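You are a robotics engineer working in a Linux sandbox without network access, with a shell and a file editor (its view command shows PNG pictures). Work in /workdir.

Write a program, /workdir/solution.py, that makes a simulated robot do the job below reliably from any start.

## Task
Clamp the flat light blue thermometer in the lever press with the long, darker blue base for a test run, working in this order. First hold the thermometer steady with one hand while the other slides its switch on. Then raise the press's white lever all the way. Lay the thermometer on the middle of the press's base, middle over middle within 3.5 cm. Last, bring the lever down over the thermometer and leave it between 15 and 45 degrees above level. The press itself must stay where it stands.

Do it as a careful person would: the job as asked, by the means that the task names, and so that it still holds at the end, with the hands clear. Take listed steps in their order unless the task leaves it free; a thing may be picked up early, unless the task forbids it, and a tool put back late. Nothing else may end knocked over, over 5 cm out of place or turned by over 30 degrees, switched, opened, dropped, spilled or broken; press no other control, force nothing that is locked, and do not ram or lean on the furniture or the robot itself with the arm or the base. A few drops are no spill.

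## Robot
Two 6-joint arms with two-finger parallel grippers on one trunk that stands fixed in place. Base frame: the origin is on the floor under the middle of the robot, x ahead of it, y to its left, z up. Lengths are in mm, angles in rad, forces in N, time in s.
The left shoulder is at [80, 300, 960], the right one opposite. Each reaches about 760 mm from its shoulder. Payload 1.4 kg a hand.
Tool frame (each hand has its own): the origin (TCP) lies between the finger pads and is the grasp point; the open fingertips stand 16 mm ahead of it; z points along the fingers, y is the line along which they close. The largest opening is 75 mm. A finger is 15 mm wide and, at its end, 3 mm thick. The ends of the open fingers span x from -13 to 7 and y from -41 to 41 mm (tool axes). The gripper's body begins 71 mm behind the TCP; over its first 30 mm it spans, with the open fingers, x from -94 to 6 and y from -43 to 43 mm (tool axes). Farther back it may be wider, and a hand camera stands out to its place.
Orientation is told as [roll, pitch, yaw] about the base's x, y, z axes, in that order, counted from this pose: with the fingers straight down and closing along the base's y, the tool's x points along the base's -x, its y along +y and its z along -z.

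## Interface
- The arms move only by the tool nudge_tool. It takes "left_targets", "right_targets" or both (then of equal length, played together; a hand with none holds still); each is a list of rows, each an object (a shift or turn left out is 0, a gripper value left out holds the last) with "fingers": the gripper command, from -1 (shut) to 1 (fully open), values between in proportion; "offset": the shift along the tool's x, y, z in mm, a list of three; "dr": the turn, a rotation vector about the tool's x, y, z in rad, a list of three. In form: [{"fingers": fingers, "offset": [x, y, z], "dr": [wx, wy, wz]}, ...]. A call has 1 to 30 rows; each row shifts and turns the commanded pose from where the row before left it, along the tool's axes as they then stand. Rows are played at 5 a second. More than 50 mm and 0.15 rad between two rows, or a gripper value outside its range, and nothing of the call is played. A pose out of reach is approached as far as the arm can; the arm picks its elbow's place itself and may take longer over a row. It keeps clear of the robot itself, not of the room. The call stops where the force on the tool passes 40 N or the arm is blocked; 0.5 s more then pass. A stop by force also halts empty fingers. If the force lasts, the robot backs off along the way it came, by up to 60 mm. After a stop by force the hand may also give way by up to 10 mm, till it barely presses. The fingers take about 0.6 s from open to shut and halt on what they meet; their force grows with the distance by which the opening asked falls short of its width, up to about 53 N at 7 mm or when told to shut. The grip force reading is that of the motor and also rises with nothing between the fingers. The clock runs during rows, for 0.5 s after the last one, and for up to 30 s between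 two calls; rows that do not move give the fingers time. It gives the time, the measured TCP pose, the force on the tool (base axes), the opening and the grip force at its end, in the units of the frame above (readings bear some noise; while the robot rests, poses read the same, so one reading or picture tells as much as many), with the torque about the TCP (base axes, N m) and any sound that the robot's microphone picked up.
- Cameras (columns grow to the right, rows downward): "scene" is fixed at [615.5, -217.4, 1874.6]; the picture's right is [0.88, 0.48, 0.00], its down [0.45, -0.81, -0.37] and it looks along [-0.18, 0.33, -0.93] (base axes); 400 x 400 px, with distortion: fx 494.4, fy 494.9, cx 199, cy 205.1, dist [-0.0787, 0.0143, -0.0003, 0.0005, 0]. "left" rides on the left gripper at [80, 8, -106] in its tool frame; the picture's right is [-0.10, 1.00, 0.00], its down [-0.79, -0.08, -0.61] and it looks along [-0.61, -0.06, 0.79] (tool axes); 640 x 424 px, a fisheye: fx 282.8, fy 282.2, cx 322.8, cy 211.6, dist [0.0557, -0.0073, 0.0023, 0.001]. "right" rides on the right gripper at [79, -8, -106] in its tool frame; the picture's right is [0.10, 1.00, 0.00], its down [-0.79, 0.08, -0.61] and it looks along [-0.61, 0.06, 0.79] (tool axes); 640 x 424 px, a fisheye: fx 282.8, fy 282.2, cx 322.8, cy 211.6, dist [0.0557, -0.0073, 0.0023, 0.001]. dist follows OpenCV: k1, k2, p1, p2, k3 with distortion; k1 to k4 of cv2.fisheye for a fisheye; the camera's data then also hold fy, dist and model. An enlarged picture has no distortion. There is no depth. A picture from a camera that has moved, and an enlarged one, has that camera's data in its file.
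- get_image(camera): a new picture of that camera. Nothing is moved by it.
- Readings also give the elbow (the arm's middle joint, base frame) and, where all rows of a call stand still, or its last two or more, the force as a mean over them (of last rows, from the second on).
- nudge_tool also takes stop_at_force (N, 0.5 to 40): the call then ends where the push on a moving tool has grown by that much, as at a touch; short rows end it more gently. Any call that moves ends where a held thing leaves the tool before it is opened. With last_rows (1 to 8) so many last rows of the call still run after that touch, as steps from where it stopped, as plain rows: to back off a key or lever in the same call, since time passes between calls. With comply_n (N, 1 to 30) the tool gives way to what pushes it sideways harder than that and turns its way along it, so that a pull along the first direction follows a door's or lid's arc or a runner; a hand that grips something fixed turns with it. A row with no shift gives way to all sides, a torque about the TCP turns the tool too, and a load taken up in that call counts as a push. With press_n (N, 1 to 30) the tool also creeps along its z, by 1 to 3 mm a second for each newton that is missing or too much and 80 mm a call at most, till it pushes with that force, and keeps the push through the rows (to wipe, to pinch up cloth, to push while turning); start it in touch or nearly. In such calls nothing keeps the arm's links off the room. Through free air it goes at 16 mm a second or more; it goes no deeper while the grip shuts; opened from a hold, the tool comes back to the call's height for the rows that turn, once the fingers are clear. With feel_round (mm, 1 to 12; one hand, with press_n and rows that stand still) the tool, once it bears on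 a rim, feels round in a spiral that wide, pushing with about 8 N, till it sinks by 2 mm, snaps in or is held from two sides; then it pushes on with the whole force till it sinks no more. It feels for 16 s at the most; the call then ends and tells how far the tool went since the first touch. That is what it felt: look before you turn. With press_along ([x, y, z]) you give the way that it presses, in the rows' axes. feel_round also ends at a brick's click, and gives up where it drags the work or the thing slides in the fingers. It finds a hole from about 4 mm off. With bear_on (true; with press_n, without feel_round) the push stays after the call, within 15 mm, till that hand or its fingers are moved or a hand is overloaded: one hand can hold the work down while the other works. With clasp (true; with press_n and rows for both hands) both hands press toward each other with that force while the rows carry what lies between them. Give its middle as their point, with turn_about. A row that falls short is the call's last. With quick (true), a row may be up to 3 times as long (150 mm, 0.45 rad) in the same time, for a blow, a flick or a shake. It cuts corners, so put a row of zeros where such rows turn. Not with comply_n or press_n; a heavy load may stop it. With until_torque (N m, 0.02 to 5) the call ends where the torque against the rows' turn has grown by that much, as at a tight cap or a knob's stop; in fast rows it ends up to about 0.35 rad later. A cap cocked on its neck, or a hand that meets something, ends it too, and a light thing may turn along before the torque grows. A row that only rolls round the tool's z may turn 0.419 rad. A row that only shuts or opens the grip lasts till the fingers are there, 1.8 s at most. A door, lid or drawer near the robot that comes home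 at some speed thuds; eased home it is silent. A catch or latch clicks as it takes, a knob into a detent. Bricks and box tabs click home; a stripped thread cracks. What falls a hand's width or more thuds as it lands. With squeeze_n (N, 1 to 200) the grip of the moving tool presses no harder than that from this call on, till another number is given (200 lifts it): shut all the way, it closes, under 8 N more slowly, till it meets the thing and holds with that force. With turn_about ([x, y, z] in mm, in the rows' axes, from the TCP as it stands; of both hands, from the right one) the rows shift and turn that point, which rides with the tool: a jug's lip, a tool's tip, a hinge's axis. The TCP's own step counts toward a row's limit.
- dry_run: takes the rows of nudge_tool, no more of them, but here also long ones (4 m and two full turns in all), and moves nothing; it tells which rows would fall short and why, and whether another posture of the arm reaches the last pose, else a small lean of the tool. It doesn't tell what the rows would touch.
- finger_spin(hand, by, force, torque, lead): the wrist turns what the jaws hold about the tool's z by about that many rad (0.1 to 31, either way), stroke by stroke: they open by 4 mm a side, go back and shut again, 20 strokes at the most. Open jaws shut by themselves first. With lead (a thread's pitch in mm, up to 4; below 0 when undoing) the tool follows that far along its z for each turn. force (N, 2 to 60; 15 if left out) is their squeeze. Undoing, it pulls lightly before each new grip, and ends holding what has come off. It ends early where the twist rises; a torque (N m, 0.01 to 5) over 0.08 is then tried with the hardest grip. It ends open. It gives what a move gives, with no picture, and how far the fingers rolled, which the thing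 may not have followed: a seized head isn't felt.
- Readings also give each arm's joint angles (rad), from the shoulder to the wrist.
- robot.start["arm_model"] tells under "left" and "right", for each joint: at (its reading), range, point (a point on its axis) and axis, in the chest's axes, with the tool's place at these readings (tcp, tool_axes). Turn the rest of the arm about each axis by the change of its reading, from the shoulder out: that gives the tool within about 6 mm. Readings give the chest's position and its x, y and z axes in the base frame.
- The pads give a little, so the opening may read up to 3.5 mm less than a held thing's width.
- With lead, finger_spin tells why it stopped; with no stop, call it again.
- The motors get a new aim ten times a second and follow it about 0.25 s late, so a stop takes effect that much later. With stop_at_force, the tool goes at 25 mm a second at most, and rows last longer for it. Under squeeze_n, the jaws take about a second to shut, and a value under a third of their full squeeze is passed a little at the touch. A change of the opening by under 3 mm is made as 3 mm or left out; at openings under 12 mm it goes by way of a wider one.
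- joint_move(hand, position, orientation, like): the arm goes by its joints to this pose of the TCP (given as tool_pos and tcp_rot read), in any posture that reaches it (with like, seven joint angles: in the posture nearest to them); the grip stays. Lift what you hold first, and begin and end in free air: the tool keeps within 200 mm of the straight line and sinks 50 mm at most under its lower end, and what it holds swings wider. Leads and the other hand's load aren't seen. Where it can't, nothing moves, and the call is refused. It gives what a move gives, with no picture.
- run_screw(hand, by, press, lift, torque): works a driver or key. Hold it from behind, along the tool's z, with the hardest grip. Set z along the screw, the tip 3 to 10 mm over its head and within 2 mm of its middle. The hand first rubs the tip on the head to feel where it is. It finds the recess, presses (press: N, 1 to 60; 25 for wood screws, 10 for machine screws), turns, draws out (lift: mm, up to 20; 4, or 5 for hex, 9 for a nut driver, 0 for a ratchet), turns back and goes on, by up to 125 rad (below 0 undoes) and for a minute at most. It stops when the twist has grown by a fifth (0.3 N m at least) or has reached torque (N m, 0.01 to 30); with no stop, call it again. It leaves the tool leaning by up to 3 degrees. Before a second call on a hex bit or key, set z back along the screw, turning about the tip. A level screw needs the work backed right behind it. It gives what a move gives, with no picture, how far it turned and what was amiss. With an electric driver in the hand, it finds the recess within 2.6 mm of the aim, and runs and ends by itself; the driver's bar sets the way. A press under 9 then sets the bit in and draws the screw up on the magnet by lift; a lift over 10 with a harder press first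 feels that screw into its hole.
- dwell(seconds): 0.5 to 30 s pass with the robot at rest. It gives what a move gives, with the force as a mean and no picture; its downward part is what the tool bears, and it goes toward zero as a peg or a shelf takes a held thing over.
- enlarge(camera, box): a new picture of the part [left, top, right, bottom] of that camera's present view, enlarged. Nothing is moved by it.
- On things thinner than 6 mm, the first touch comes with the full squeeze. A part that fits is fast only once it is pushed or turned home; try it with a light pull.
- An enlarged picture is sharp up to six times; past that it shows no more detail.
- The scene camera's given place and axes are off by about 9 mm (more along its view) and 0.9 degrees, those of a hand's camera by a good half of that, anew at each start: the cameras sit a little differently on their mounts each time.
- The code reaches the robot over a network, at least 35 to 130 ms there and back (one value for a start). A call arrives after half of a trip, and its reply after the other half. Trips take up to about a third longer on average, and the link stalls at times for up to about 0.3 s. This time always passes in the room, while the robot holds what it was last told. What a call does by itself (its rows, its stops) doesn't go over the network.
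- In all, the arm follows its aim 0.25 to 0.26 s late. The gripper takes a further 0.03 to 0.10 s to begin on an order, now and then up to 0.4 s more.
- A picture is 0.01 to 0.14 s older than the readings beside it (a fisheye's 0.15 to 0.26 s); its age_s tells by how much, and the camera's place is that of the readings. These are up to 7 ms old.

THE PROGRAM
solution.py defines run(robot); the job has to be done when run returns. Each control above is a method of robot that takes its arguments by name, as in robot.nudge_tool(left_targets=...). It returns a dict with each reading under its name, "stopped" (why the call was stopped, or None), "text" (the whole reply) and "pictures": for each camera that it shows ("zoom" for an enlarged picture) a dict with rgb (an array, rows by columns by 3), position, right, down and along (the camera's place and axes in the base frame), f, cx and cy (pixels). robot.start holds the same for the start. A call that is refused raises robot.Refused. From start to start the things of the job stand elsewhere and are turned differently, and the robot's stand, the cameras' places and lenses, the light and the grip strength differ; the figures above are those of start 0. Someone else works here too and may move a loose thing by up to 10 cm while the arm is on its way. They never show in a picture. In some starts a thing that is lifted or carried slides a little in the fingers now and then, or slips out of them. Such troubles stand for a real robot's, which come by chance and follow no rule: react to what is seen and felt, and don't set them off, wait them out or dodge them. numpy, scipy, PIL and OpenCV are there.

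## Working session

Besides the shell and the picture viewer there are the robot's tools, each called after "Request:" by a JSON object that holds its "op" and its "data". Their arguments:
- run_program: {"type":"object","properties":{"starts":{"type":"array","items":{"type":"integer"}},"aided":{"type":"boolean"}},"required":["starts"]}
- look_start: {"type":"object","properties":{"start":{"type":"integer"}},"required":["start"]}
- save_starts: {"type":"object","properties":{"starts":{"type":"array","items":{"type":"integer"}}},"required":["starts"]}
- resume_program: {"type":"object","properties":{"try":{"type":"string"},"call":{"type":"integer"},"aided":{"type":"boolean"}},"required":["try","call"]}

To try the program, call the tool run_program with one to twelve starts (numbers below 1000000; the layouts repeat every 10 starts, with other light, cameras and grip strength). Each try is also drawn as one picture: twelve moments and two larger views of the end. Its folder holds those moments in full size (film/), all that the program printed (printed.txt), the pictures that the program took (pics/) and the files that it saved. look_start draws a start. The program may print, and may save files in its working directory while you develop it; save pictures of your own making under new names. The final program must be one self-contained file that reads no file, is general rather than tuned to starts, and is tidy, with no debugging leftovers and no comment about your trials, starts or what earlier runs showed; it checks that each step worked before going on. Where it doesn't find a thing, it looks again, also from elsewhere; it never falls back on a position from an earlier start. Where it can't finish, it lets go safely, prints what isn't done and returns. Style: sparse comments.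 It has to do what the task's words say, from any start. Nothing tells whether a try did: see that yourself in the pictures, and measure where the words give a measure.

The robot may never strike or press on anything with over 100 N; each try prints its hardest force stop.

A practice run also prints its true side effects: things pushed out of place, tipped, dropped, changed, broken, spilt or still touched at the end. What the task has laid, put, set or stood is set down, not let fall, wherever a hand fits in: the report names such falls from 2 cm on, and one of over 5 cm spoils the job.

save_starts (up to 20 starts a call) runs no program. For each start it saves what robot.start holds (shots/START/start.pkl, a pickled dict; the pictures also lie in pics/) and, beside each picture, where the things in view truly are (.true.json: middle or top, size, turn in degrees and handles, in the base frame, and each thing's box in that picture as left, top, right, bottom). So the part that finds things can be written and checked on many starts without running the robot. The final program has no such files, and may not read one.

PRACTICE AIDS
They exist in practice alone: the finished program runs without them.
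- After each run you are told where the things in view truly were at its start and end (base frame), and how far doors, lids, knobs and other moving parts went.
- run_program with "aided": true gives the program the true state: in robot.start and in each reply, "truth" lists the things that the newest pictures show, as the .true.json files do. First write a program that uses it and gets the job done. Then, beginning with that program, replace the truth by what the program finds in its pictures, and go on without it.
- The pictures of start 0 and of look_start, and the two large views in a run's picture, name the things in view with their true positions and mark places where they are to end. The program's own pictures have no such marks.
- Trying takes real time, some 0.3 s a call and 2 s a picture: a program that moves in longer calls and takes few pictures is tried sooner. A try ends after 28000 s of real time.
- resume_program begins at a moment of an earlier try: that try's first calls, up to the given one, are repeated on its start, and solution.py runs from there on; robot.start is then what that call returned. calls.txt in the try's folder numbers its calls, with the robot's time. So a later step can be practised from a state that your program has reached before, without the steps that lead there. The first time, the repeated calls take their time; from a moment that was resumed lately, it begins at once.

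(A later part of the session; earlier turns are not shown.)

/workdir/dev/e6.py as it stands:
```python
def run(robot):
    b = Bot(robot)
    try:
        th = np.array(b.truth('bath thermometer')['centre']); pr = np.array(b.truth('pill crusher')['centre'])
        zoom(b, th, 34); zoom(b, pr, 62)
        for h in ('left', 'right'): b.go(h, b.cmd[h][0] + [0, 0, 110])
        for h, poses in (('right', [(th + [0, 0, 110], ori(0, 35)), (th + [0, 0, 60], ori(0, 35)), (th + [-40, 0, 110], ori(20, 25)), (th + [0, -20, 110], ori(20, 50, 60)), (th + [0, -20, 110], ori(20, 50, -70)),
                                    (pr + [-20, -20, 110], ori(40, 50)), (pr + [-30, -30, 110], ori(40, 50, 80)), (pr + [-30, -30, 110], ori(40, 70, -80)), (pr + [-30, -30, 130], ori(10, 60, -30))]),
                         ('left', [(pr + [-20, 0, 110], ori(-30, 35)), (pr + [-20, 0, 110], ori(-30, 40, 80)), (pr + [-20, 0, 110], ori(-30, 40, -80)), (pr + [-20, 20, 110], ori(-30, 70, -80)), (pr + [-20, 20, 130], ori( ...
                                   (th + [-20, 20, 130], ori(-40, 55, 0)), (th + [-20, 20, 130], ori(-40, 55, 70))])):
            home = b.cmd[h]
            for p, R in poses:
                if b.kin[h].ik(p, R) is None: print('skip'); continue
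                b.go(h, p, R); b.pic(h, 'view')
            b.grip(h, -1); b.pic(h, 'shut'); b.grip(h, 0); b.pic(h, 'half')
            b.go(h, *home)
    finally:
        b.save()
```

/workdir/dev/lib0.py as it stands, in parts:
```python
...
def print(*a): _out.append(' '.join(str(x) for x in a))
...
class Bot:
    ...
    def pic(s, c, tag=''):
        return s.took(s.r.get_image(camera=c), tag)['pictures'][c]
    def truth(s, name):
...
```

View /tmp/a.png

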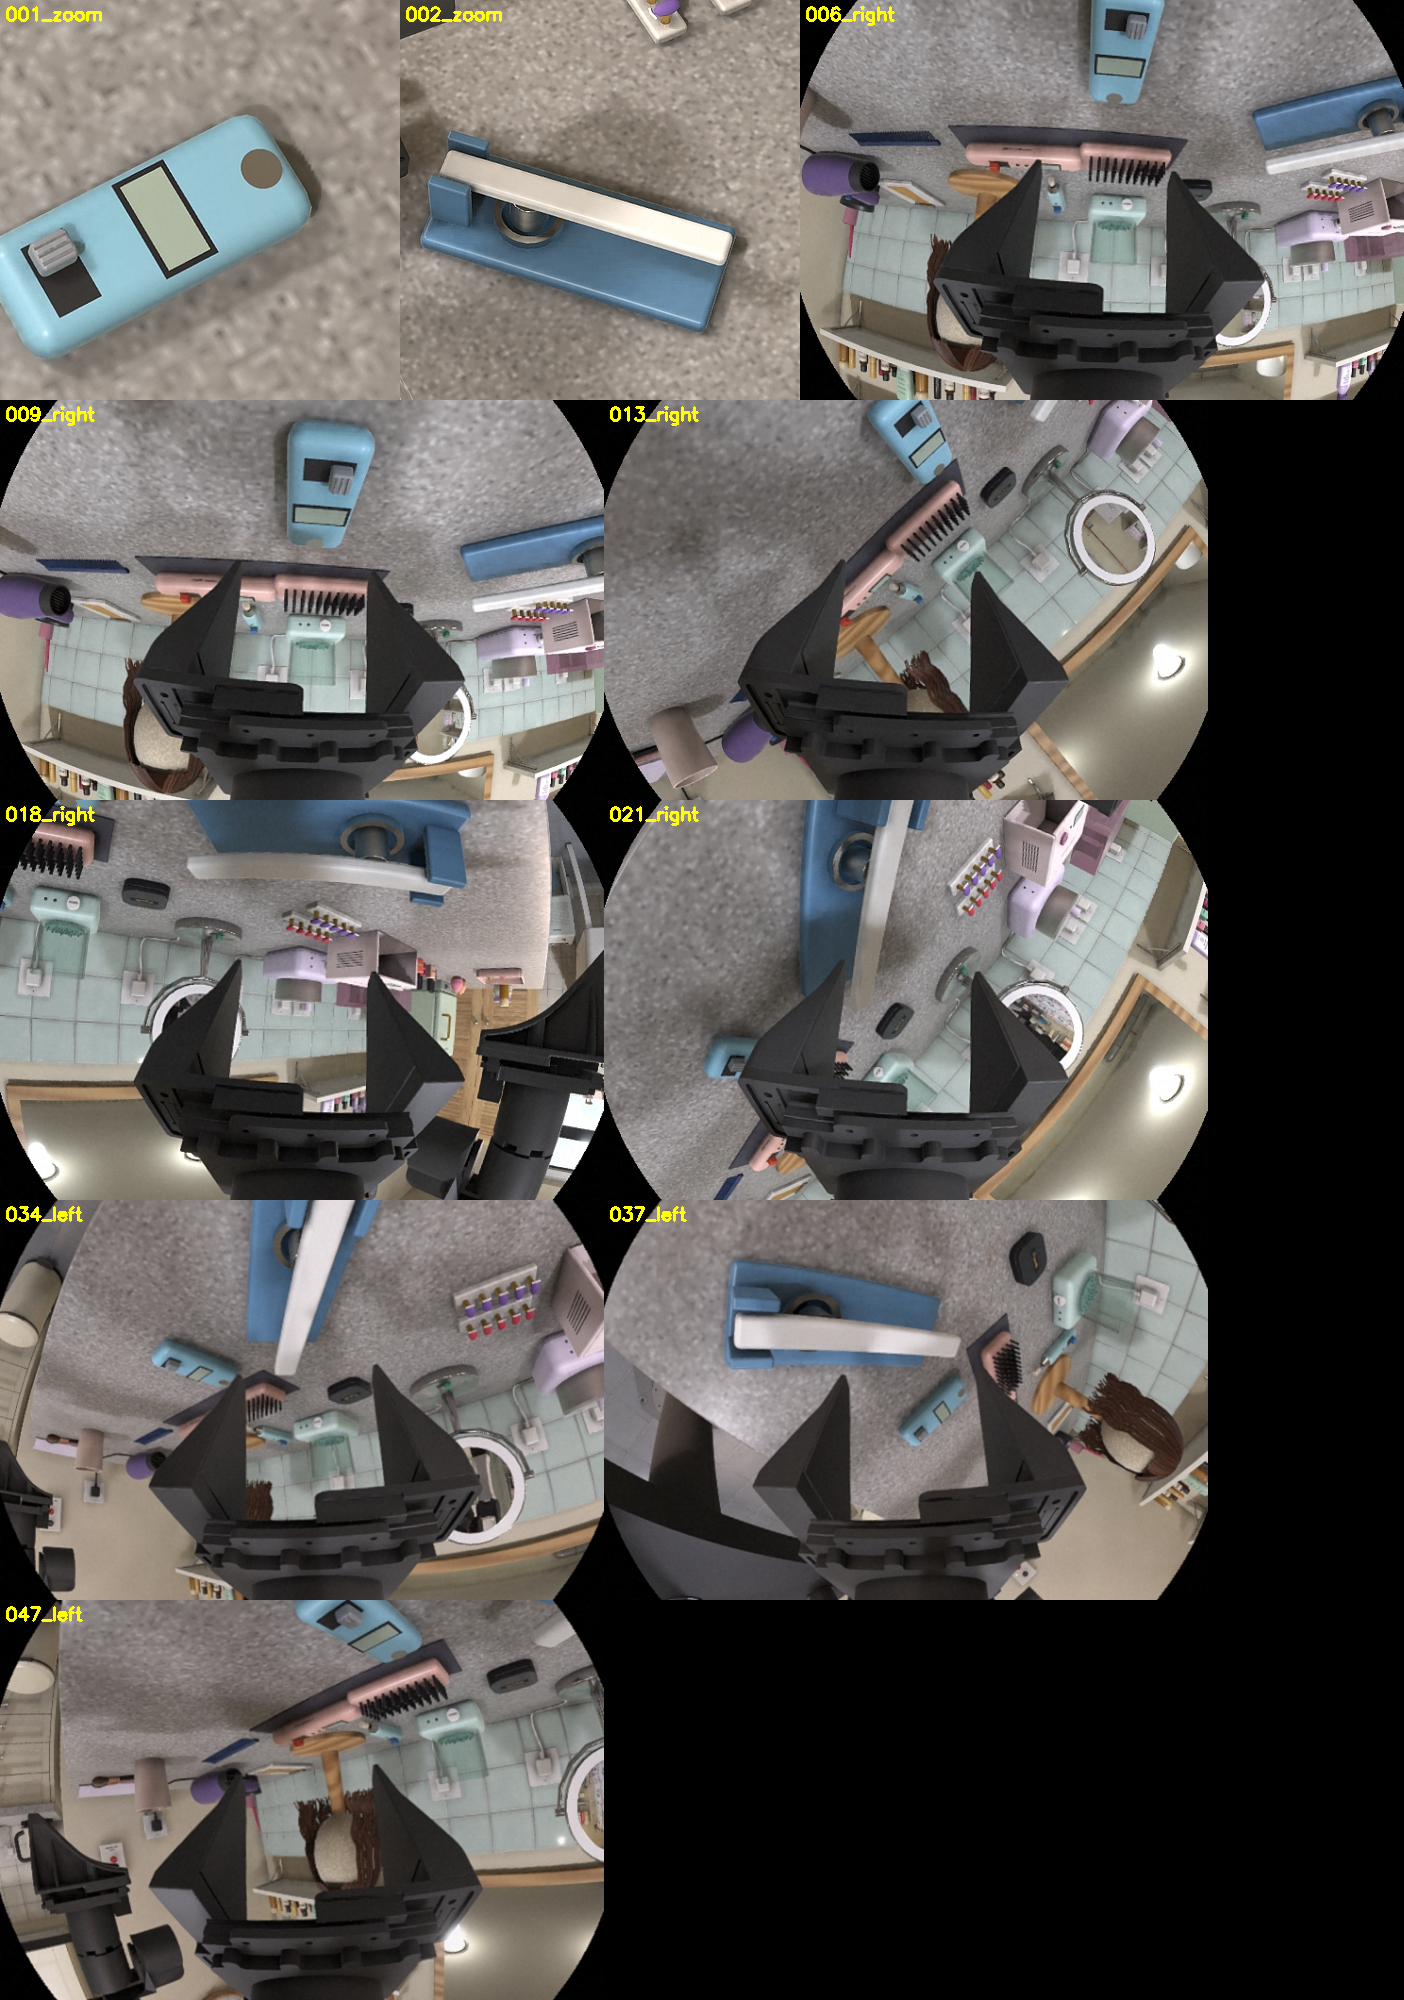

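```bash
cd /workdir/dev; cat > vis.py <<'EOF'
import numpy as np, cv2
from scipy.spatial.transform import Rotation
TOP = 880.0
UP = np.array([0, 0, 1.0])
def unit(v):
    v = np.asarray(v, float); return v / np.linalg.norm(v)
def rot(v):
    return cv2.Rodrigues(np.asarray(v, float))[0]
def rvec(R):
    return Rotation.from_matrix(R).as_rotvec()

D = dict(tr=7, trx=-35, trl=8.3, trw=13.2, dx=5, dl=10, dw=18, sx=-35, sl=7, sw=5.8, sh=9, sy=6.5,
         bh=14, br=4, cx0=70, cx1=100, cy0=15, cy1=23, l0=-10, l1=180, lw=11, lh=6, lr=3)
def parts(kind, joint):
    """(feature, R, centre, half sizes, edge radius)"""
    I = np.eye(3); g = D
    if kind == 'thermometer':
        return [('blue', I, (0, 0, 11), (55, 22, 11), g['tr']),
                ('dark', I, (g['trx'], 0, 22.3), (g['trl'], g['trw'], 0), 0),
                ('dark', I, (g['dx'], 0, 22.3), (g['dl'], g['dw'], 0), 0),
                (None, I, (g['sx'], g['sy'] - joint, 22 + g['sh'] / 2), (g['sl'], g['sw'], g['sh'] / 2), 2)]
    L = rot([0, joint, 0]); c = np.array([85, 0, 50]) + L @ [-(g['l0'] + g['l1']) / 2, 0, 0]
    return [('blue', I, (0, 0, g['bh'] / 2), (100, 40, g['bh'] / 2), g['br'])] + \
           [('blue', I, ((g['cx0'] + g['cx1']) / 2, s * (g['cy0'] + g['cy1']) / 2, 35), ((g['cx1'] - g['cx0']) / 2, (g['cy1'] - g['cy0']) / 2, 25), 2) for s in (1, -1)] + \
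           [('white', L, c, ((g['l1'] - g['l0']) / 2, g['lw'], g['lh']), g['lr']),
            (None, L, np.array([85, 0, 50]) + L @ [-50, 0, -20], (12, 12, 14), 2), (None, I, (35, 0, 17), (22, 22, 3), 0)]

class View:
    def __init__(s, pic):
        s.pic = pic
        s.pos = np.array(pic['position'], float)
        s.R = Rotation.from_matrix(np.column_stack([pic['right'], pic['down'], pic['along']])).as_matrix()
        s.f = np.array([pic['f'], pic.get('fy', pic['f'])]); s.c = np.array([pic['cx'], pic['cy']])
        s.rgb = np.asarray(pic['rgb'])
        lg = np.log(s.rgb.astype(np.float32) + 10)
        s.blue = lg[..., 2] - lg[..., 0]
        s.light = np.log(s.rgb.astype(np.float32).mean(2) + 10)
    def pixels(s, C):
        k = s.pic.get('dist'); xy = C[..., :2]
        if s.pic.get('model') == 'fisheye':
            r = np.maximum(np.linalg.norm(xy, axis=-1), 1e-9); t = np.arctan2(r, C[..., 2]); t2 = t * t
            xy = xy * (t * (1 + t2 * (k[0] + t2 * (k[1] + t2 * (k[2] + t2 * k[3])))) / r)[..., None]
        else:
            xy = xy / np.maximum(C[..., 2:], 1)
            if k is not None:
                r2 = np.minimum((xy ** 2).sum(-1, keepdims=True), 1)
                xy = xy * (1 + r2 * (k[0] + r2 * k[1]))
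        return xy * s.f + s.c
    def project(s, X):
        return s.pixels((np.asarray(X, float) - s.pos) @ s.R)
    def inside(s, uv, margin=2):
        h, w = s.blue.shape
        ok = (uv >= margin).all(-1) & (uv < [w - 1 - margin, h - 1 - margin]).all(-1)
        if s.pic.get('model') == 'fisheye':
            ok &= np.linalg.norm(uv - s.c, axis=-1) < 320
        return ok
    def sample(s, img, uv):
        uv = uv.astype(np.float32)
        return cv2.remap(img, uv[..., 0], uv[..., 1], cv2.INTER_LINEAR, borderMode=cv2.BORDER_REPLICATE)

def hits(part, eye, X, grow):
    _, R, c, h, _ = part
    o = (eye - c) @ R; d = (X - eye) @ R; d = np.where(np.abs(d) < 1e-9, 1e-9, d)
    h = np.array(h) + grow
    a, b = (-h - o) / d, (h - o) / d
    t0, t1 = np.minimum(a, b).max(1), np.maximum(a, b).min(1)
    return np.where(t0 < t1, t0, np.inf)

def outline(kind, joint, eye, ps=None, gap=4.0):
    """Points on the visible edges as seen from eye, their outward normals and features."""
    ps = ps or parts(kind, joint); out = []
    for i, (feat, R, c, h, r) in enumerate(ps):
        if feat is None: continue
        e = (eye - c) @ R; inner = np.array(h, float) - r; X, N = [], []
        for a in range(3):
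            b = [k for k in range(3) if k != a]
            if inner[a] < 2: continue
            n = max(2, int(inner[a] * 2 / (gap if r else gap / 2)))
            t = ((np.arange(n) + 0.5) / n * 2 - 1) * (inner[a] if r else inner[a] - 1.5)
            for sg in ((1, 1), (1, -1), (-1, 1), (-1, -1)):
                if r:
                    d = e[b] - inner[b] * sg; w = np.arccos(min(1, r / np.linalg.norm(d))); ang = np.arctan2(d[1], d[0])
                    ns = [m for m in (np.array([np.cos(ang + u), np.sin(ang + u)]) for u in (w, -w)) if (m * sg >= 0).all()]
                else:
                    ns = [np.array([sg[0], 0.0])] if sg[1] > 0 else []
                for m in ns:
                    x = np.zeros((n, 3)); x[:, a] = t; x[:, b] = inner[b] * sg + r * m
                    nn = np.zeros((n, 3)); nn[:, b] = m
                    tt = np.zeros((n, 3)); tt[:, a] = 1
                    X.append(x); N.append(np.hstack([nn, tt]))
        if not X: continue
        X = np.vstack(X) @ R.T + c; N = np.vstack(N); N = np.hstack([N[:, :3] @ R.T, N[:, 3:] @ R.T])
        ok = np.ones(len(X), bool)
        for j, other in enumerate(ps):
            if j == i or other[3][2] == 0 or (r == 0 and j == 0): continue
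            t = hits(other, eye, X, 1.0)
            ok &= (t > 1) if other[0] != feat and other[0] is not None else np.isinf(t)
        out += [(x, n, feat, i) for x, n in zip(X[ok], N[ok])]
    return out
EOF
cat > fitdims.py <<'EOF'
import pickle, sys
from vis import *
import vis
from scipy.optimize import least_squares
np.set_printoptions(precision=2, suppress=True, linewidth=200)
def objpose(kind, truth):
    t = [x for x in truth if x['name'] == {'thermometer': 'bath thermometer', 'press': 'pill crusher'}[kind]]
    if not t: return None
    t = t[0]; yaw = np.radians(t['yaw'] + (90 if kind == 'thermometer' else 0))
    return np.array([t['centre'][0], t['centre'][1], TOP]), rot([0, 0, yaw])
def edges(v, kind, joint, Rc, tc, L):
    eye = -Rc.T @ tc
    o = outline(kind, joint, eye)
    X = np.array([a[0] for a in o]); N = np.array([a[1] for a in o]); F = np.array([a[2] for a in o]); I = np.array([a[3] for a in o])
    pr = lambda X: v.pixels(X @ Rc.T + tc)
    uv = pr(X); t = pr(X + 0.1 * N[:, 3:]) - uv; n = t[:, ::-1] * [1, -1]; n /= np.linalg.norm(n, axis=1, keepdims=True)
    n *= np.sign(((pr(X + 0.1 * N[:, :3]) - uv) * n).sum(1))[:, None]
    k = np.arange(-L - 3, L + 3.01, 0.5); P = uv[:, None] + k[:, None] * n[:, None]
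    bl, li = v.sample(v.blue, P), v.sample(v.light, P)
    prof = np.where((F == 'blue')[:, None], bl, np.where((F == 'white')[:, None], li - bl, -0.5 * li))
    prof = cv2.GaussianBlur(prof, (0, 1), 1.6)
    g = (prof[:, :-4] - prof[:, 4:])[:, 4:-4]; kk = k[6:-6]
    sc = g * np.exp(-0.5 * (kk / (1.2 * L)) ** 2)
    j = sc[:, 1:-1].argmax(1) + 1; r = np.arange(len(j))
    a, b, c = g[r, j - 1], g[r, j], g[r, j + 1]
    off = kk[j] + 0.5 * np.clip(0.5 * (a - c) / np.minimum(a - 2 * b + c, -1e-6), -1, 1)
    ok = (b > 0.12) & (b >= a) & (b >= c) & v.inside(uv + off[:, None] * n)
    return X, n, uv + off[:, None] * n, ok, I, uv
def fit(v, kind, Rc, tc, Ls, prior=1):
    R0, t0 = Rc, tc; x = np.zeros(6); piv = np.zeros(3) if v.pic.get('model') != 'fisheye' else tc * 0
    def pose(x):
        if v.pic.get('model') != 'fisheye': return R0 @ rot(x[:3]), t0 + R0 @ x[3:]
        return rot(x[:3]) @ R0, rot(x[:3]) @ t0 + x[3:]
    sig = np.array([.05] * 3 + [15] * 3) if v.pic.get('model') == 'fisheye' else np.array([.015, .015, .03, 20, 20, 10])
    for L in Ls:
        X, n, q, ok, I, uv = edges(v, kind, 0, *pose(x), L)
        if ok.sum() < 30: return None
        def res(x):
            R, t = pose(x); r = ((v.pixels(X[ok] @ R.T + t) - q[ok]) * n[ok]).sum(1); s = max(0.6, L / 5)
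            return np.r_[np.sign(r) * np.sqrt(np.log1p((r / s) ** 2)), x / sig]
        x = least_squares(res, x, x_scale=sig, max_nfev=15).x
    R, t = pose(x); r = ((v.pixels(X @ R.T + t) - q) * n).sum(1)
    return R, t, (ok & (np.abs(r) < 1.2)).sum(), v.inside(uv).sum()
def draw(v, kind, R, t, joint=0):
    X, n, q, ok, I, uv = edges(v, kind, joint, R, t, 3)
    im = cv2.resize(v.rgb[:, :, ::-1], None, fx=2, fy=2, interpolation=cv2.INTER_CUBIC)
    for p, o in zip(uv, ok): cv2.circle(im, (int(p[0] * 2 + 1), int(p[1] * 2 + 1)), 1, (0, 255, 0) if o else (0, 0, 255), -1)
    return im
if __name__ == '__main__':
    obs = []
    for run in ('010_start12', '010_start107', '003_start4', '006_start9'):
        L = pickle.load(open(f'/workdir/runs/{run}/log.pkl', 'rb'))
        for i, (tag, r) in enumerate(L[1:22 if run[:3] == '006' else None]):
            for cam, pic in r.get('pictures', {}).items():
                if cam == 'scene' or tag in ('shut', 'half', 'z', 'back', 'side'): continue
                v = View(pic)
                for kind in ('thermometer', 'press'):
                    op = objpose(kind, r['truth'])
                    if op is None or not v.inside(v.project(op[0]), -20) or (cam != 'zoom' and np.linalg.norm(op[0] - v.pos) > 260): continue
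                    best = None
                    for dx in (-12, 0, 12):
                      for dy in (-12, 0, 12):
                        f = fit(v, kind, v.R.T @ op[1], v.R.T @ (op[0] + [dx, dy, 0] - v.pos), (25, 16, 10, 6, 4, 3))
                        if f and (best is None or f[2] > best[2]): best = f
                    if best:
                        print(run, i, cam, kind, best[2:])
                        if best[2] > 0.45 * best[3] and best[2] > 50: obs.append((run, i, cam, kind, pic, best[0], best[1], op, r))
    pickle.dump(obs, open('obs.pkl', 'wb'))
EOF
time python3 fitdims.py | paste - - - ; python3 - <<'EOF'
import pickle
for run in ('010_start12','010_start107'):
    L=pickle.load(open(f'/workdir/runs/{run}/log.pkl','rb'))
    print([(r['t'],r['right_tool_pos'],[t['centre'] for t in r['truth'] if t['name']=='bath thermometer']) for tag,r in L[2:9] if r.get('truth') and 't' in r])
EOF
```

```text
010_start12 0 zoom thermometer (np.int64(99), np.int64(143))	010_start12 1 zoom press (np.int64(196), np.int64(229))	010_start12 5 right thermometer (np.int64(114), np.int64(130))
010_start12 11 right thermometer (np.int64(110), np.int64(130))	010_start12 15 right press (np.int64(105), np.int64(135))	010_start12 17 right press (np.int64(114), np.int64(146))
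010_start12 19 right press (np.int64(123), np.int64(184))	010_start12 21 right press (np.int64(108), np.int64(141))	010_start12 28 left press (np.int64(160), np.int64(171))
010_start12 30 left press (np.int64(176), np.int64(190))	010_start12 32 left press (np.int64(150), np.int64(180))	010_start12 34 left press (np.int64(142), np.int64(167))
010_start12 38 left thermometer (np.int64(72), np.int64(120))	010_start12 40 left thermometer (np.int64(96), np.int64(135))	010_start107 0 zoom thermometer (np.int64(116), np.int64(149))
010_start107 1 zoom thermometer (np.int64(128), np.int64(141))	010_start107 1 zoom press (np.int64(185), np.int64(216))	010_start107 5 right thermometer (np.int64(119), np.int64(136))
010_start107 5 right press (np.int64(112), np.int64(148))	010_start107 7 right press (np.int64(56), np.int64(174))	010_start107 9 right thermometer (np.int64(104), np.int64(136))
010_start107 11 right thermometer (np.int64(96), np.int64(116))	010_start107 13 right thermometer (np.int64(103), np.int64(138))	010_start107 15 right press (np.int64(30), np.int64(153))
010_start107 17 right thermometer (np.int64(106), np.int64(139))	010_start107 17 right press (np.int64(191), np.int64(237))	010_start107 19 right press (np.int64(73), np.int64(182))
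010_start107 21 right press (np.int64(100), np.int64(156))	010_start107 28 left press (np.int64(128), np.int64(158))	010_start107 30 left press (np.int64(135), np.int64(160))
010_start107 32 left press (np.int64(177), np.int64(223))	010_start107 34 left press (np.int64(128), np.int64(162))	010_start107 40 left thermometer (np.int64(111), np.int64(143))
003_start4 31 right thermometer (np.int64(39), np.int64(110))	003_start4 31 right press (np.int64(143), np.int64(206))	006_start9 4 left press (np.int64(103), np.int64(197))
006_start9 6 zoom press (np.int64(162), np.int64(227))	006_start9 14 right press (np.int64(122), np.int64(215))	006_start9 16 right press (np.int64(74), np.int64(208))
006_start9 17 zoom press (np.int64(87), np.int64(226))		
[(1.3, [306.4, -299.7, 884.5], [[473.0, -78.0, 891.0]]), (2.5, [304.8, -299.5, 990.1], [[473.0, -78.0, 891.0]]), (4.4, [471.3, -80.9, 1002.6], [[473.0, -78.0, 891.0]]), (5.5, [474.3, -78.8, 957.0], [[495.0, -49.0, 891.0]])]
[(1.3, [308.1, -302.7, 885.0], [[545.0, -65.0, 891.0]]), (2.4, [306.9, -302.9, 989.6], [[545.0, -65.0, 891.0]]), (4.7, [544.9, -65.3, 1005.7], [[545.0, -65.0, 891.0]]), (5.8, [545.2, -65.3, 939.5], [[494.0, -78.0, 891.0]])]
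real	0m17.125s
user	0m16.492s
sys	0m0.273s
```

```bash
cd /workdir; ls; ls dev runs; cat dev/lib0.py
```

```text
dev
pics
runs
shots
solution.py
start0
dev:
e1.py
e2.py
e3.py
e4.py
e4b.py
e5.py
e6.py
fitdims.py
lib0.py
mos.py
obs.pkl
vis.py

runs:
002_start4
003_start4
004_start7
005_start9
006_start9
007_start19
007_start29
007_start39
007_start49
007_start59
008_start9
009_start19
009_start29
009_start39
009_start49
010_start107
010_start12
import numpy as np, cv2, pickle, time
from scipy.spatial.transform import Rotation as Rot
np.set_printoptions(precision=1, suppress=True, linewidth=200)
_out = []
def print(*a): _out.append(' '.join(str(x) for x in a))
DOWN = np.diag([-1.0, 1.0, -1.0])
UP = np.array([0, 0, 1.0])
def unit(v):
    v = np.asarray(v, float); return v / np.linalg.norm(v)
def rot(v):
    return cv2.Rodrigues(np.asarray(v, float))[0]
def rvec(R):
    return Rot.from_matrix(R).as_rotvec()
def from_rpy(a):
    return Rot.from_euler('xyz', a).as_matrix() @ DOWN
def to_rpy(R):
    return Rot.from_matrix(R @ DOWN).as_euler('xyz')
def frame(z, y):
    z = unit(z); y = unit(np.asarray(y, float) - z * np.dot(y, z))
    return np.column_stack([np.cross(y, z), y, z])
def ori(yaw, lean, spin=0):
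    """degrees: heading of lean, lean from vertical, spin about tool z"""
    y, l, s = np.radians([yaw, lean, spin])
    return rot([0, 0, y]) @ rot([0, -l, 0]) @ DOWN @ rot([0, 0, s])
J = [0, 1, 3, 4, 5, 6]
class Kin:
    def __init__(s, start, side):
        m = start['arm_model'][side]
        c = np.array(start['chest position']); A = np.array(start['chest axes']).T
        s.q0 = np.array(m['at'])[J]; s.lim = np.array(m['range'])[J]
        s.pt = np.array(m['point'])[J] @ A.T + c
        s.ax = np.array([unit(A @ a) for a in np.array(m['axis'])[J]])
        s.p = A @ np.array(m['tcp']) + c
        s.R = Rot.from_matrix(A @ np.array(m['tool_axes']).T).as_matrix()
    def fk(s, q):
        R = np.eye(3); t = np.zeros(3); P = []; A = []
        for i in range(6):
            P.append(R @ s.pt[i] + t); A.append(R @ s.ax[i])
            R = rot(A[-1] * (q[i] - s.q0[i])) @ R
            t = P[-1] - R @ s.pt[i]
        return R @ s.p + t, R @ s.R, np.array(P), np.array(A)
    def ik(s, p, R, q=None):
        q = (s.q0 if q is None else q).copy()
        for _ in range(60):
            pp, RR, P, A = s.fk(q)
            e = np.r_[p - pp, 200 * rvec(R @ RR.T)]
            if np.linalg.norm(e) < 0.3: return q
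            Jm = np.vstack([np.cross(A, pp - P).T, 200 * A.T])
            dq = Jm.T @ np.linalg.solve(Jm @ Jm.T + 25 * np.eye(6), e)
            q = np.clip(q + dq * min(1, 0.4 / np.abs(dq).max()), s.lim[:, 0], s.lim[:, 1])
        return None
class Bot:
    def __init__(s, robot):
        s.r = robot; s.last = robot.start; s.log = []
        s.kin = {h: Kin(robot.start, h) for h in ('left', 'right')}
        s.cmd = {h: s.pose(h) for h in ('left', 'right')}
    def pose(s, h):
        return np.array(s.last[h + '_tool_pos']), from_rpy(s.last[h + '_tcp_rot'])
    def took(s, r, tag=''):
        s.last = {**s.last, **r}; s.log.append((tag, r)); return r
    def rows(s, h, way, step=40, turn=0.12, fingers=None):
        p, R = s.cmd[h]; rows = []
        for p1, R1 in way:
            p1 = np.array(p1, float)
            w = rvec(R.T @ R1)
            n = int(max(1, np.ceil(np.linalg.norm(p1 - p) / step), np.ceil(np.linalg.norm(w) / turn)))
            d = (p1 - p) / n
            for i in range(n):
                rows.append({'offset': (R.T @ d).tolist(), 'dr': (w / n).tolist()})
                R = R @ rot(w / n)
            p = p1
        if fingers is not None: rows[0]['fingers'] = fingers
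        s.cmd[h] = (p, R)
        return rows
    def go(s, h, p, R=None, step=40, turn=0.12, fingers=None, tag='', **kw):
        return s.path(h, [(p, s.cmd[h][1] if R is None else R)], step, turn, fingers, tag, **kw)
    def path(s, h, way, step=40, turn=0.12, fingers=None, tag='', **kw):
        rows = s.rows(h, way, step, turn, fingers)
        for i in range(0, len(rows), 30):
            r = s.took(s.r.nudge_tool(**{h + '_targets': rows[i:i + 30]}, **kw), tag)
            if r['stopped']: break
        s.show(h, tag); return r
    def grip(s, h, f, n=4, tag='grip', **kw):
        r = s.took(s.r.nudge_tool(**{h + '_targets': [{'fingers': f}] * n}, **kw), tag); s.show(h, tag); return r
    def show(s, h, tag=''):
        p, R = s.pose(h); L = s.last
        print(f"{L['t']:6.1f} {h[0]} {tag:10s} p{p} e{p - s.cmd[h][0]} a{np.degrees(rvec(R @ s.cmd[h][1].T))} F{np.array(L[h + '_ft_force'])} g{L[h + '_finger_gap']} {L[h + '_grasp_force']}", L.get('stopped') or '')
    def pic(s, c, tag=''):
        return s.took(s.r.get_image(camera=c), tag)['pictures'][c]
    def truth(s, name):
        for tag, r in reversed([('', s.r.start)] + s.log):
            for t in r.get('truth') or []:
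                if t['name'] == name: return t
    def save(s):
        open('out.txt', 'w').write('\n'.join(_out) + '\n')
        pickle.dump([('start', s.r.start)] + s.log, open('log.pkl', 'wb'))
CAMP = {'left': np.array([80., 8, -106]), 'right': np.array([79., -8, -106])}
def look(b, h, eye, at):
    """tool pose that puts the camera at eye, looking at 'at'; best joint margin over camera roll"""
    z = unit(np.array(at, float) - eye); best = None
    a = unit([-0.61, 0, 0.79]); C = frame(a, [0, 1, 0])
    for s in np.radians(np.arange(0, 360, 15)):
        R = frame(z, np.cross(z, [0.01, 0.02, 1])) @ rot([0, 0, s]) @ C.T
        p = eye - R @ CAMP[h]
        q = b.kin[h].ik(p, R)
        if q is None: continue
        m = np.min(np.minimum(q - b.kin[h].lim[:, 0], b.kin[h].lim[:, 1] - q))
        if best is None or m > best[0]: best = (m, p, R, q)
    return best
KP = np.array([80, 80, 80, 10, 10, 10.])
def pushing(b, h, p, R, F, at=(0, 0, 0)):
    """commanded pose that makes the tool at (p, R) exert F at tool point 'at'"""
    k = b.kin[h]; q = k.ik(p, R, np.array(b.last[h + '_joint angles'])[J])
    pp, RR, P, A = k.fk(q)
    tau = np.cross(A, (pp + RR @ np.array(at) - P) / 1000) @ np.array(F, float)
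    return k.fk(q + tau / KP)[:2]
def felt(b, h, at=(0, 0, 0)):
    """force exerted, least squares from joint deflection"""
    k = b.kin[h]; q = np.array(b.last[h + '_joint angles'])[J]; qc = k.ik(*b.cmd[h], q)
    if qc is None: return None
    pp, RR, P, A = k.fk(q)
    Jt = np.cross(A, (pp + RR @ np.array(at) - P) / 1000); w = 1 / np.array([.6, .9, .9, .1, .1, .1])
    return np.linalg.lstsq(Jt * w[:, None], KP * (qc - q) * w, rcond=None)[0]
def zoom(b, p, half=60, tag='zoom'):
    c = b.r.start['pictures']['scene']; d = np.array(p) - c['position']
    u = c['cx'] + c['f'] * d @ c['right'] / (d @ c['along']); v = c['cy'] + c['f'] * d @ c['down'] / (d @ c['along'])
    return b.took(b.r.enlarge(camera='scene', box=[int(u - half), int(v - half), int(u + half), int(v + half)]), tag)['pictures']['zoom']
```

```bash
cd /workdir; cat dev/vis.py dev/fitdims.py dev/e6.py; nproc
```

```text
import numpy as np, cv2
from scipy.spatial.transform import Rotation
TOP = 880.0
UP = np.array([0, 0, 1.0])
def unit(v):
    v = np.asarray(v, float); return v / np.linalg.norm(v)
def rot(v):
    return cv2.Rodrigues(np.asarray(v, float))[0]
def rvec(R):
    return Rotation.from_matrix(R).as_rotvec()

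D = dict(tr=7, trx=-35, trl=8.3, trw=13.2, dx=5, dl=10, dw=18, sx=-35, sl=7, sw=5.8, sh=9, sy=6.5,
         bh=14, br=4, cx0=70, cx1=100, cy0=15, cy1=23, l0=-10, l1=180, lw=11, lh=6, lr=3)
def parts(kind, joint):
    """(feature, R, centre, half sizes, edge radius)"""
    I = np.eye(3); g = D
    if kind == 'thermometer':
        return [('blue', I, (0, 0, 11), (55, 22, 11), g['tr']),
                ('dark', I, (g['trx'], 0, 22.3), (g['trl'], g['trw'], 0), 0),
                ('dark', I, (g['dx'], 0, 22.3), (g['dl'], g['dw'], 0), 0),
                (None, I, (g['sx'], g['sy'] - joint, 22 + g['sh'] / 2), (g['sl'], g['sw'], g['sh'] / 2), 2)]
    L = rot([0, joint, 0]); c = np.array([85, 0, 50]) + L @ [-(g['l0'] + g['l1']) / 2, 0, 0]
    return [('blue', I, (0, 0, g['bh'] / 2), (100, 40, g['bh'] / 2), g['br'])] + \
           [('blue', I, ((g['cx0'] + g['cx1']) / 2, s * (g['cy0'] + g['cy1']) / 2, 35), ((g['cx1'] - g['cx0']) / 2, (g['cy1'] - g['cy0']) / 2, 25), 2) for s in (1, -1)] + \
           [('white', L, c, ((g['l1'] - g['l0']) / 2, g['lw'], g['lh']), g['lr']),
            (None, L, np.array([85, 0, 50]) + L @ [-50, 0, -20], (12, 12, 14), 2), (None, I, (35, 0, 17), (22, 22, 3), 0)]

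class View:
    def __init__(s, pic):
        s.pic = pic
        s.pos = np.array(pic['position'], float)
        s.R = Rotation.from_matrix(np.column_stack([pic['right'], pic['down'], pic['along']])).as_matrix()
        s.f = np.array([pic['f'], pic.get('fy', pic['f'])]); s.c = np.array([pic['cx'], pic['cy']])
        s.rgb = np.asarray(pic['rgb'])
        lg = np.log(s.rgb.astype(np.float32) + 10)
        s.blue = lg[..., 2] - lg[..., 0]
        s.light = np.log(s.rgb.astype(np.float32).mean(2) + 10)
    def pixels(s, C):
        k = s.pic.get('dist'); xy = C[..., :2]
        if s.pic.get('model') == 'fisheye':
            r = np.maximum(np.linalg.norm(xy, axis=-1), 1e-9); t = np.arctan2(r, C[..., 2]); t2 = t * t
            xy = xy * (t * (1 + t2 * (k[0] + t2 * (k[1] + t2 * (k[2] + t2 * k[3])))) / r)[..., None]
        else:
            xy = xy / np.maximum(C[..., 2:], 1)
            if k is not None:
                r2 = np.minimum((xy ** 2).sum(-1, keepdims=True), 1)
                xy = xy * (1 + r2 * (k[0] + r2 * k[1]))
        return xy * s.f + s.c
    def project(s, X):
        return s.pixels((np.asarray(X, float) - s.pos) @ s.R)
    def inside(s, uv, margin=2):
        h, w = s.blue.shape
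        ok = (uv >= margin).all(-1) & (uv < [w - 1 - margin, h - 1 - margin]).all(-1)
        if s.pic.get('model') == 'fisheye':
            ok &= np.linalg.norm(uv - s.c, axis=-1) < 320
        return ok
    def sample(s, img, uv):
        uv = uv.astype(np.float32)
        return cv2.remap(img, uv[..., 0], uv[..., 1], cv2.INTER_LINEAR, borderMode=cv2.BORDER_REPLICATE)

def hits(part, eye, X, grow):
    _, R, c, h, _ = part
    o = (eye - c) @ R; d = (X - eye) @ R; d = np.where(np.abs(d) < 1e-9, 1e-9, d)
    h = np.array(h) + grow
    a, b = (-h - o) / d, (h - o) / d
    t0, t1 = np.minimum(a, b).max(1), np.maximum(a, b).min(1)
    return np.where(t0 < t1, t0, np.inf)

def outline(kind, joint, eye, ps=None, gap=4.0):
    """Points on the visible edges as seen from eye, their outward normals and features."""
    ps = ps or parts(kind, joint); out = []
    for i, (feat, R, c, h, r) in enumerate(ps):
        if feat is None: continue
        e = (eye - c) @ R; inner = np.array(h, float) - r; X, N = [], []
        for a in range(3):
            b = [k for k in range(3) if k != a]
            if inner[a] < 2: continue
            n = max(2, int(inner[a] * 2 / (gap if r else gap / 2)))
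            t = ((np.arange(n) + 0.5) / n * 2 - 1) * (inner[a] if r else inner[a] - 1.5)
            for sg in ((1, 1), (1, -1), (-1, 1), (-1, -1)):
                if r:
                    d = e[b] - inner[b] * sg; w = np.arccos(min(1, r / np.linalg.norm(d))); ang = np.arctan2(d[1], d[0])
                    ns = [m for m in (np.array([np.cos(ang + u), np.sin(ang + u)]) for u in (w, -w)) if (m * sg >= 0).all()]
                else:
                    ns = [np.array([sg[0], 0.0])] if sg[1] > 0 else []
                for m in ns:
                    x = np.zeros((n, 3)); x[:, a] = t; x[:, b] = inner[b] * sg + r * m
                    nn = np.zeros((n, 3)); nn[:, b] = m
                    tt = np.zeros((n, 3)); tt[:, a] = 1
                    X.append(x); N.append(np.hstack([nn, tt]))
        if not X: continue
        X = np.vstack(X) @ R.T + c; N = np.vstack(N); N = np.hstack([N[:, :3] @ R.T, N[:, 3:] @ R.T])
        ok = np.ones(len(X), bool)
        for j, other in enumerate(ps):
            if j == i or other[3][2] == 0 or (r == 0 and j == 0): continue
            t = hits(other, eye, X, 1.0)
            ok &= (t > 1) if other[0] != feat and other[0] is not None else np.isinf(t)
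        out += [(x, n, feat, i) for x, n in zip(X[ok], N[ok])]
    return out
import pickle, sys
from vis import *
import vis
from scipy.optimize import least_squares
np.set_printoptions(precision=2, suppress=True, linewidth=200)
def objpose(kind, truth):
    t = [x for x in truth if x['name'] == {'thermometer': 'bath thermometer', 'press': 'pill crusher'}[kind]]
    if not t: return None
    t = t[0]; yaw = np.radians(t['yaw'] + (90 if kind == 'thermometer' else 0))
    return np.array([t['centre'][0], t['centre'][1], TOP]), rot([0, 0, yaw])
def edges(v, kind, joint, Rc, tc, L):
    eye = -Rc.T @ tc
    o = outline(kind, joint, eye)
    X = np.array([a[0] for a in o]); N = np.array([a[1] for a in o]); F = np.array([a[2] for a in o]); I = np.array([a[3] for a in o])
    pr = lambda X: v.pixels(X @ Rc.T + tc)
    uv = pr(X); t = pr(X + 0.1 * N[:, 3:]) - uv; n = t[:, ::-1] * [1, -1]; n /= np.linalg.norm(n, axis=1, keepdims=True)
    n *= np.sign(((pr(X + 0.1 * N[:, :3]) - uv) * n).sum(1))[:, None]
    k = np.arange(-L - 3, L + 3.01, 0.5); P = uv[:, None] + k[:, None] * n[:, None]
    bl, li = v.sample(v.blue, P), v.sample(v.light, P)
    prof = np.where((F == 'blue')[:, None], bl, np.where((F == 'white')[:, None], li - bl, -0.5 * li))
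    prof = cv2.GaussianBlur(prof, (0, 1), 1.6)
    g = (prof[:, :-4] - prof[:, 4:])[:, 4:-4]; kk = k[6:-6]
    sc = g * np.exp(-0.5 * (kk / (1.2 * L)) ** 2)
    j = sc[:, 1:-1].argmax(1) + 1; r = np.arange(len(j))
    a, b, c = g[r, j - 1], g[r, j], g[r, j + 1]
    off = kk[j] + 0.5 * np.clip(0.5 * (a - c) / np.minimum(a - 2 * b + c, -1e-6), -1, 1)
    ok = (b > 0.12) & (b >= a) & (b >= c) & v.inside(uv + off[:, None] * n)
    return X, n, uv + off[:, None] * n, ok, I, uv
def fit(v, kind, Rc, tc, Ls, prior=1):
    R0, t0 = Rc, tc; x = np.zeros(6); piv = np.zeros(3) if v.pic.get('model') != 'fisheye' else tc * 0
    def pose(x):
        if v.pic.get('model') != 'fisheye': return R0 @ rot(x[:3]), t0 + R0 @ x[3:]
        return rot(x[:3]) @ R0, rot(x[:3]) @ t0 + x[3:]
    sig = np.array([.05] * 3 + [15] * 3) if v.pic.get('model') == 'fisheye' else np.array([.015, .015, .03, 20, 20, 10])
    for L in Ls:
        X, n, q, ok, I, uv = edges(v, kind, 0, *pose(x), L)
        if ok.sum() < 30: return None
        def res(x):
            R, t = pose(x); r = ((v.pixels(X[ok] @ R.T + t) - q[ok]) * n[ok]).sum(1); s = max(0.6, L / 5)
            return np.r_[np.sign(r) * np.sqrt(np.log1p((r / s) ** 2)), x / sig]
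        x = least_squares(res, x, x_scale=sig, max_nfev=15).x
    R, t = pose(x); r = ((v.pixels(X @ R.T + t) - q) * n).sum(1)
    return R, t, (ok & (np.abs(r) < 1.2)).sum(), v.inside(uv).sum()
def draw(v, kind, R, t, joint=0):
    X, n, q, ok, I, uv = edges(v, kind, joint, R, t, 3)
    im = cv2.resize(v.rgb[:, :, ::-1], None, fx=2, fy=2, interpolation=cv2.INTER_CUBIC)
    for p, o in zip(uv, ok): cv2.circle(im, (int(p[0] * 2 + 1), int(p[1] * 2 + 1)), 1, (0, 255, 0) if o else (0, 0, 255), -1)
    return im
if __name__ == '__main__':
    obs = []
    for run in ('010_start12', '010_start107', '003_start4', '006_start9'):
        L = pickle.load(open(f'/workdir/runs/{run}/log.pkl', 'rb'))
        for i, (tag, r) in enumerate(L[1:22 if run[:3] == '006' else None]):
            for cam, pic in r.get('pictures', {}).items():
                if cam == 'scene' or tag in ('shut', 'half', 'z', 'back', 'side'): continue
                v = View(pic)
                for kind in ('thermometer', 'press'):
                    op = objpose(kind, r['truth'])
                    if op is None or not v.inside(v.project(op[0]), -20) or (cam != 'zoom' and np.linalg.norm(op[0] - v.pos) > 260): continue
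                    best = None
                    for dx in (-12, 0, 12):
                      for dy in (-12, 0, 12):
                        f = fit(v, kind, v.R.T @ op[1], v.R.T @ (op[0] + [dx, dy, 0] - v.pos), (25, 16, 10, 6, 4, 3))
                        if f and (best is None or f[2] > best[2]): best = f
                    if best:
                        print(run, i, cam, kind, best[2:])
                        if best[2] > 0.45 * best[3] and best[2] > 50: obs.append((run, i, cam, kind, pic, best[0], best[1], op, r))
    pickle.dump(obs, open('obs.pkl', 'wb'))
def run(robot):
    b = Bot(robot)
    try:
        th = np.array(b.truth('bath thermometer')['centre']); pr = np.array(b.truth('pill crusher')['centre'])
        zoom(b, th, 34); zoom(b, pr, 62)
        for h in ('left', 'right'): b.go(h, b.cmd[h][0] + [0, 0, 110])
        for h, poses in (('right', [(th + [0, 0, 110], ori(0, 35)), (th + [0, 0, 60], ori(0, 35)), (th + [-40, 0, 110], ori(20, 25)), (th + [0, -20, 110], ori(20, 50, 60)), (th + [0, -20, 110], ori(20, 50, -70)),
                                    (pr + [-20, -20, 110], ori(40, 50)), (pr + [-30, -30, 110], ori(40, 50, 80)), (pr + [-30, -30, 110], ori(40, 70, -80)), (pr + [-30, -30, 130], ori(10, 60, -30))]),
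                         ('left', [(pr + [-20, 0, 110], ori(-30, 35)), (pr + [-20, 0, 110], ori(-30, 40, 80)), (pr + [-20, 0, 110], ori(-30, 40, -80)), (pr + [-20, 20, 110], ori(-30, 70, -80)), (pr + [-20, 20, 130], ori(-60, 55, 0)),
                                   (th + [-20, 20, 130], ori(-40, 55, 0)), (th + [-20, 20, 130], ori(-40, 55, 70))])):
            home = b.cmd[h]
            for p, R in poses:
                if b.kin[h].ik(p, R) is None: print('skip'); continue
                b.go(h, p, R); b.pic(h, 'view')
            b.grip(h, -1); b.pic(h, 'shut'); b.grip(h, 0); b.pic(h, 'half')
            b.go(h, *home)
    finally:
        b.save()
2
```

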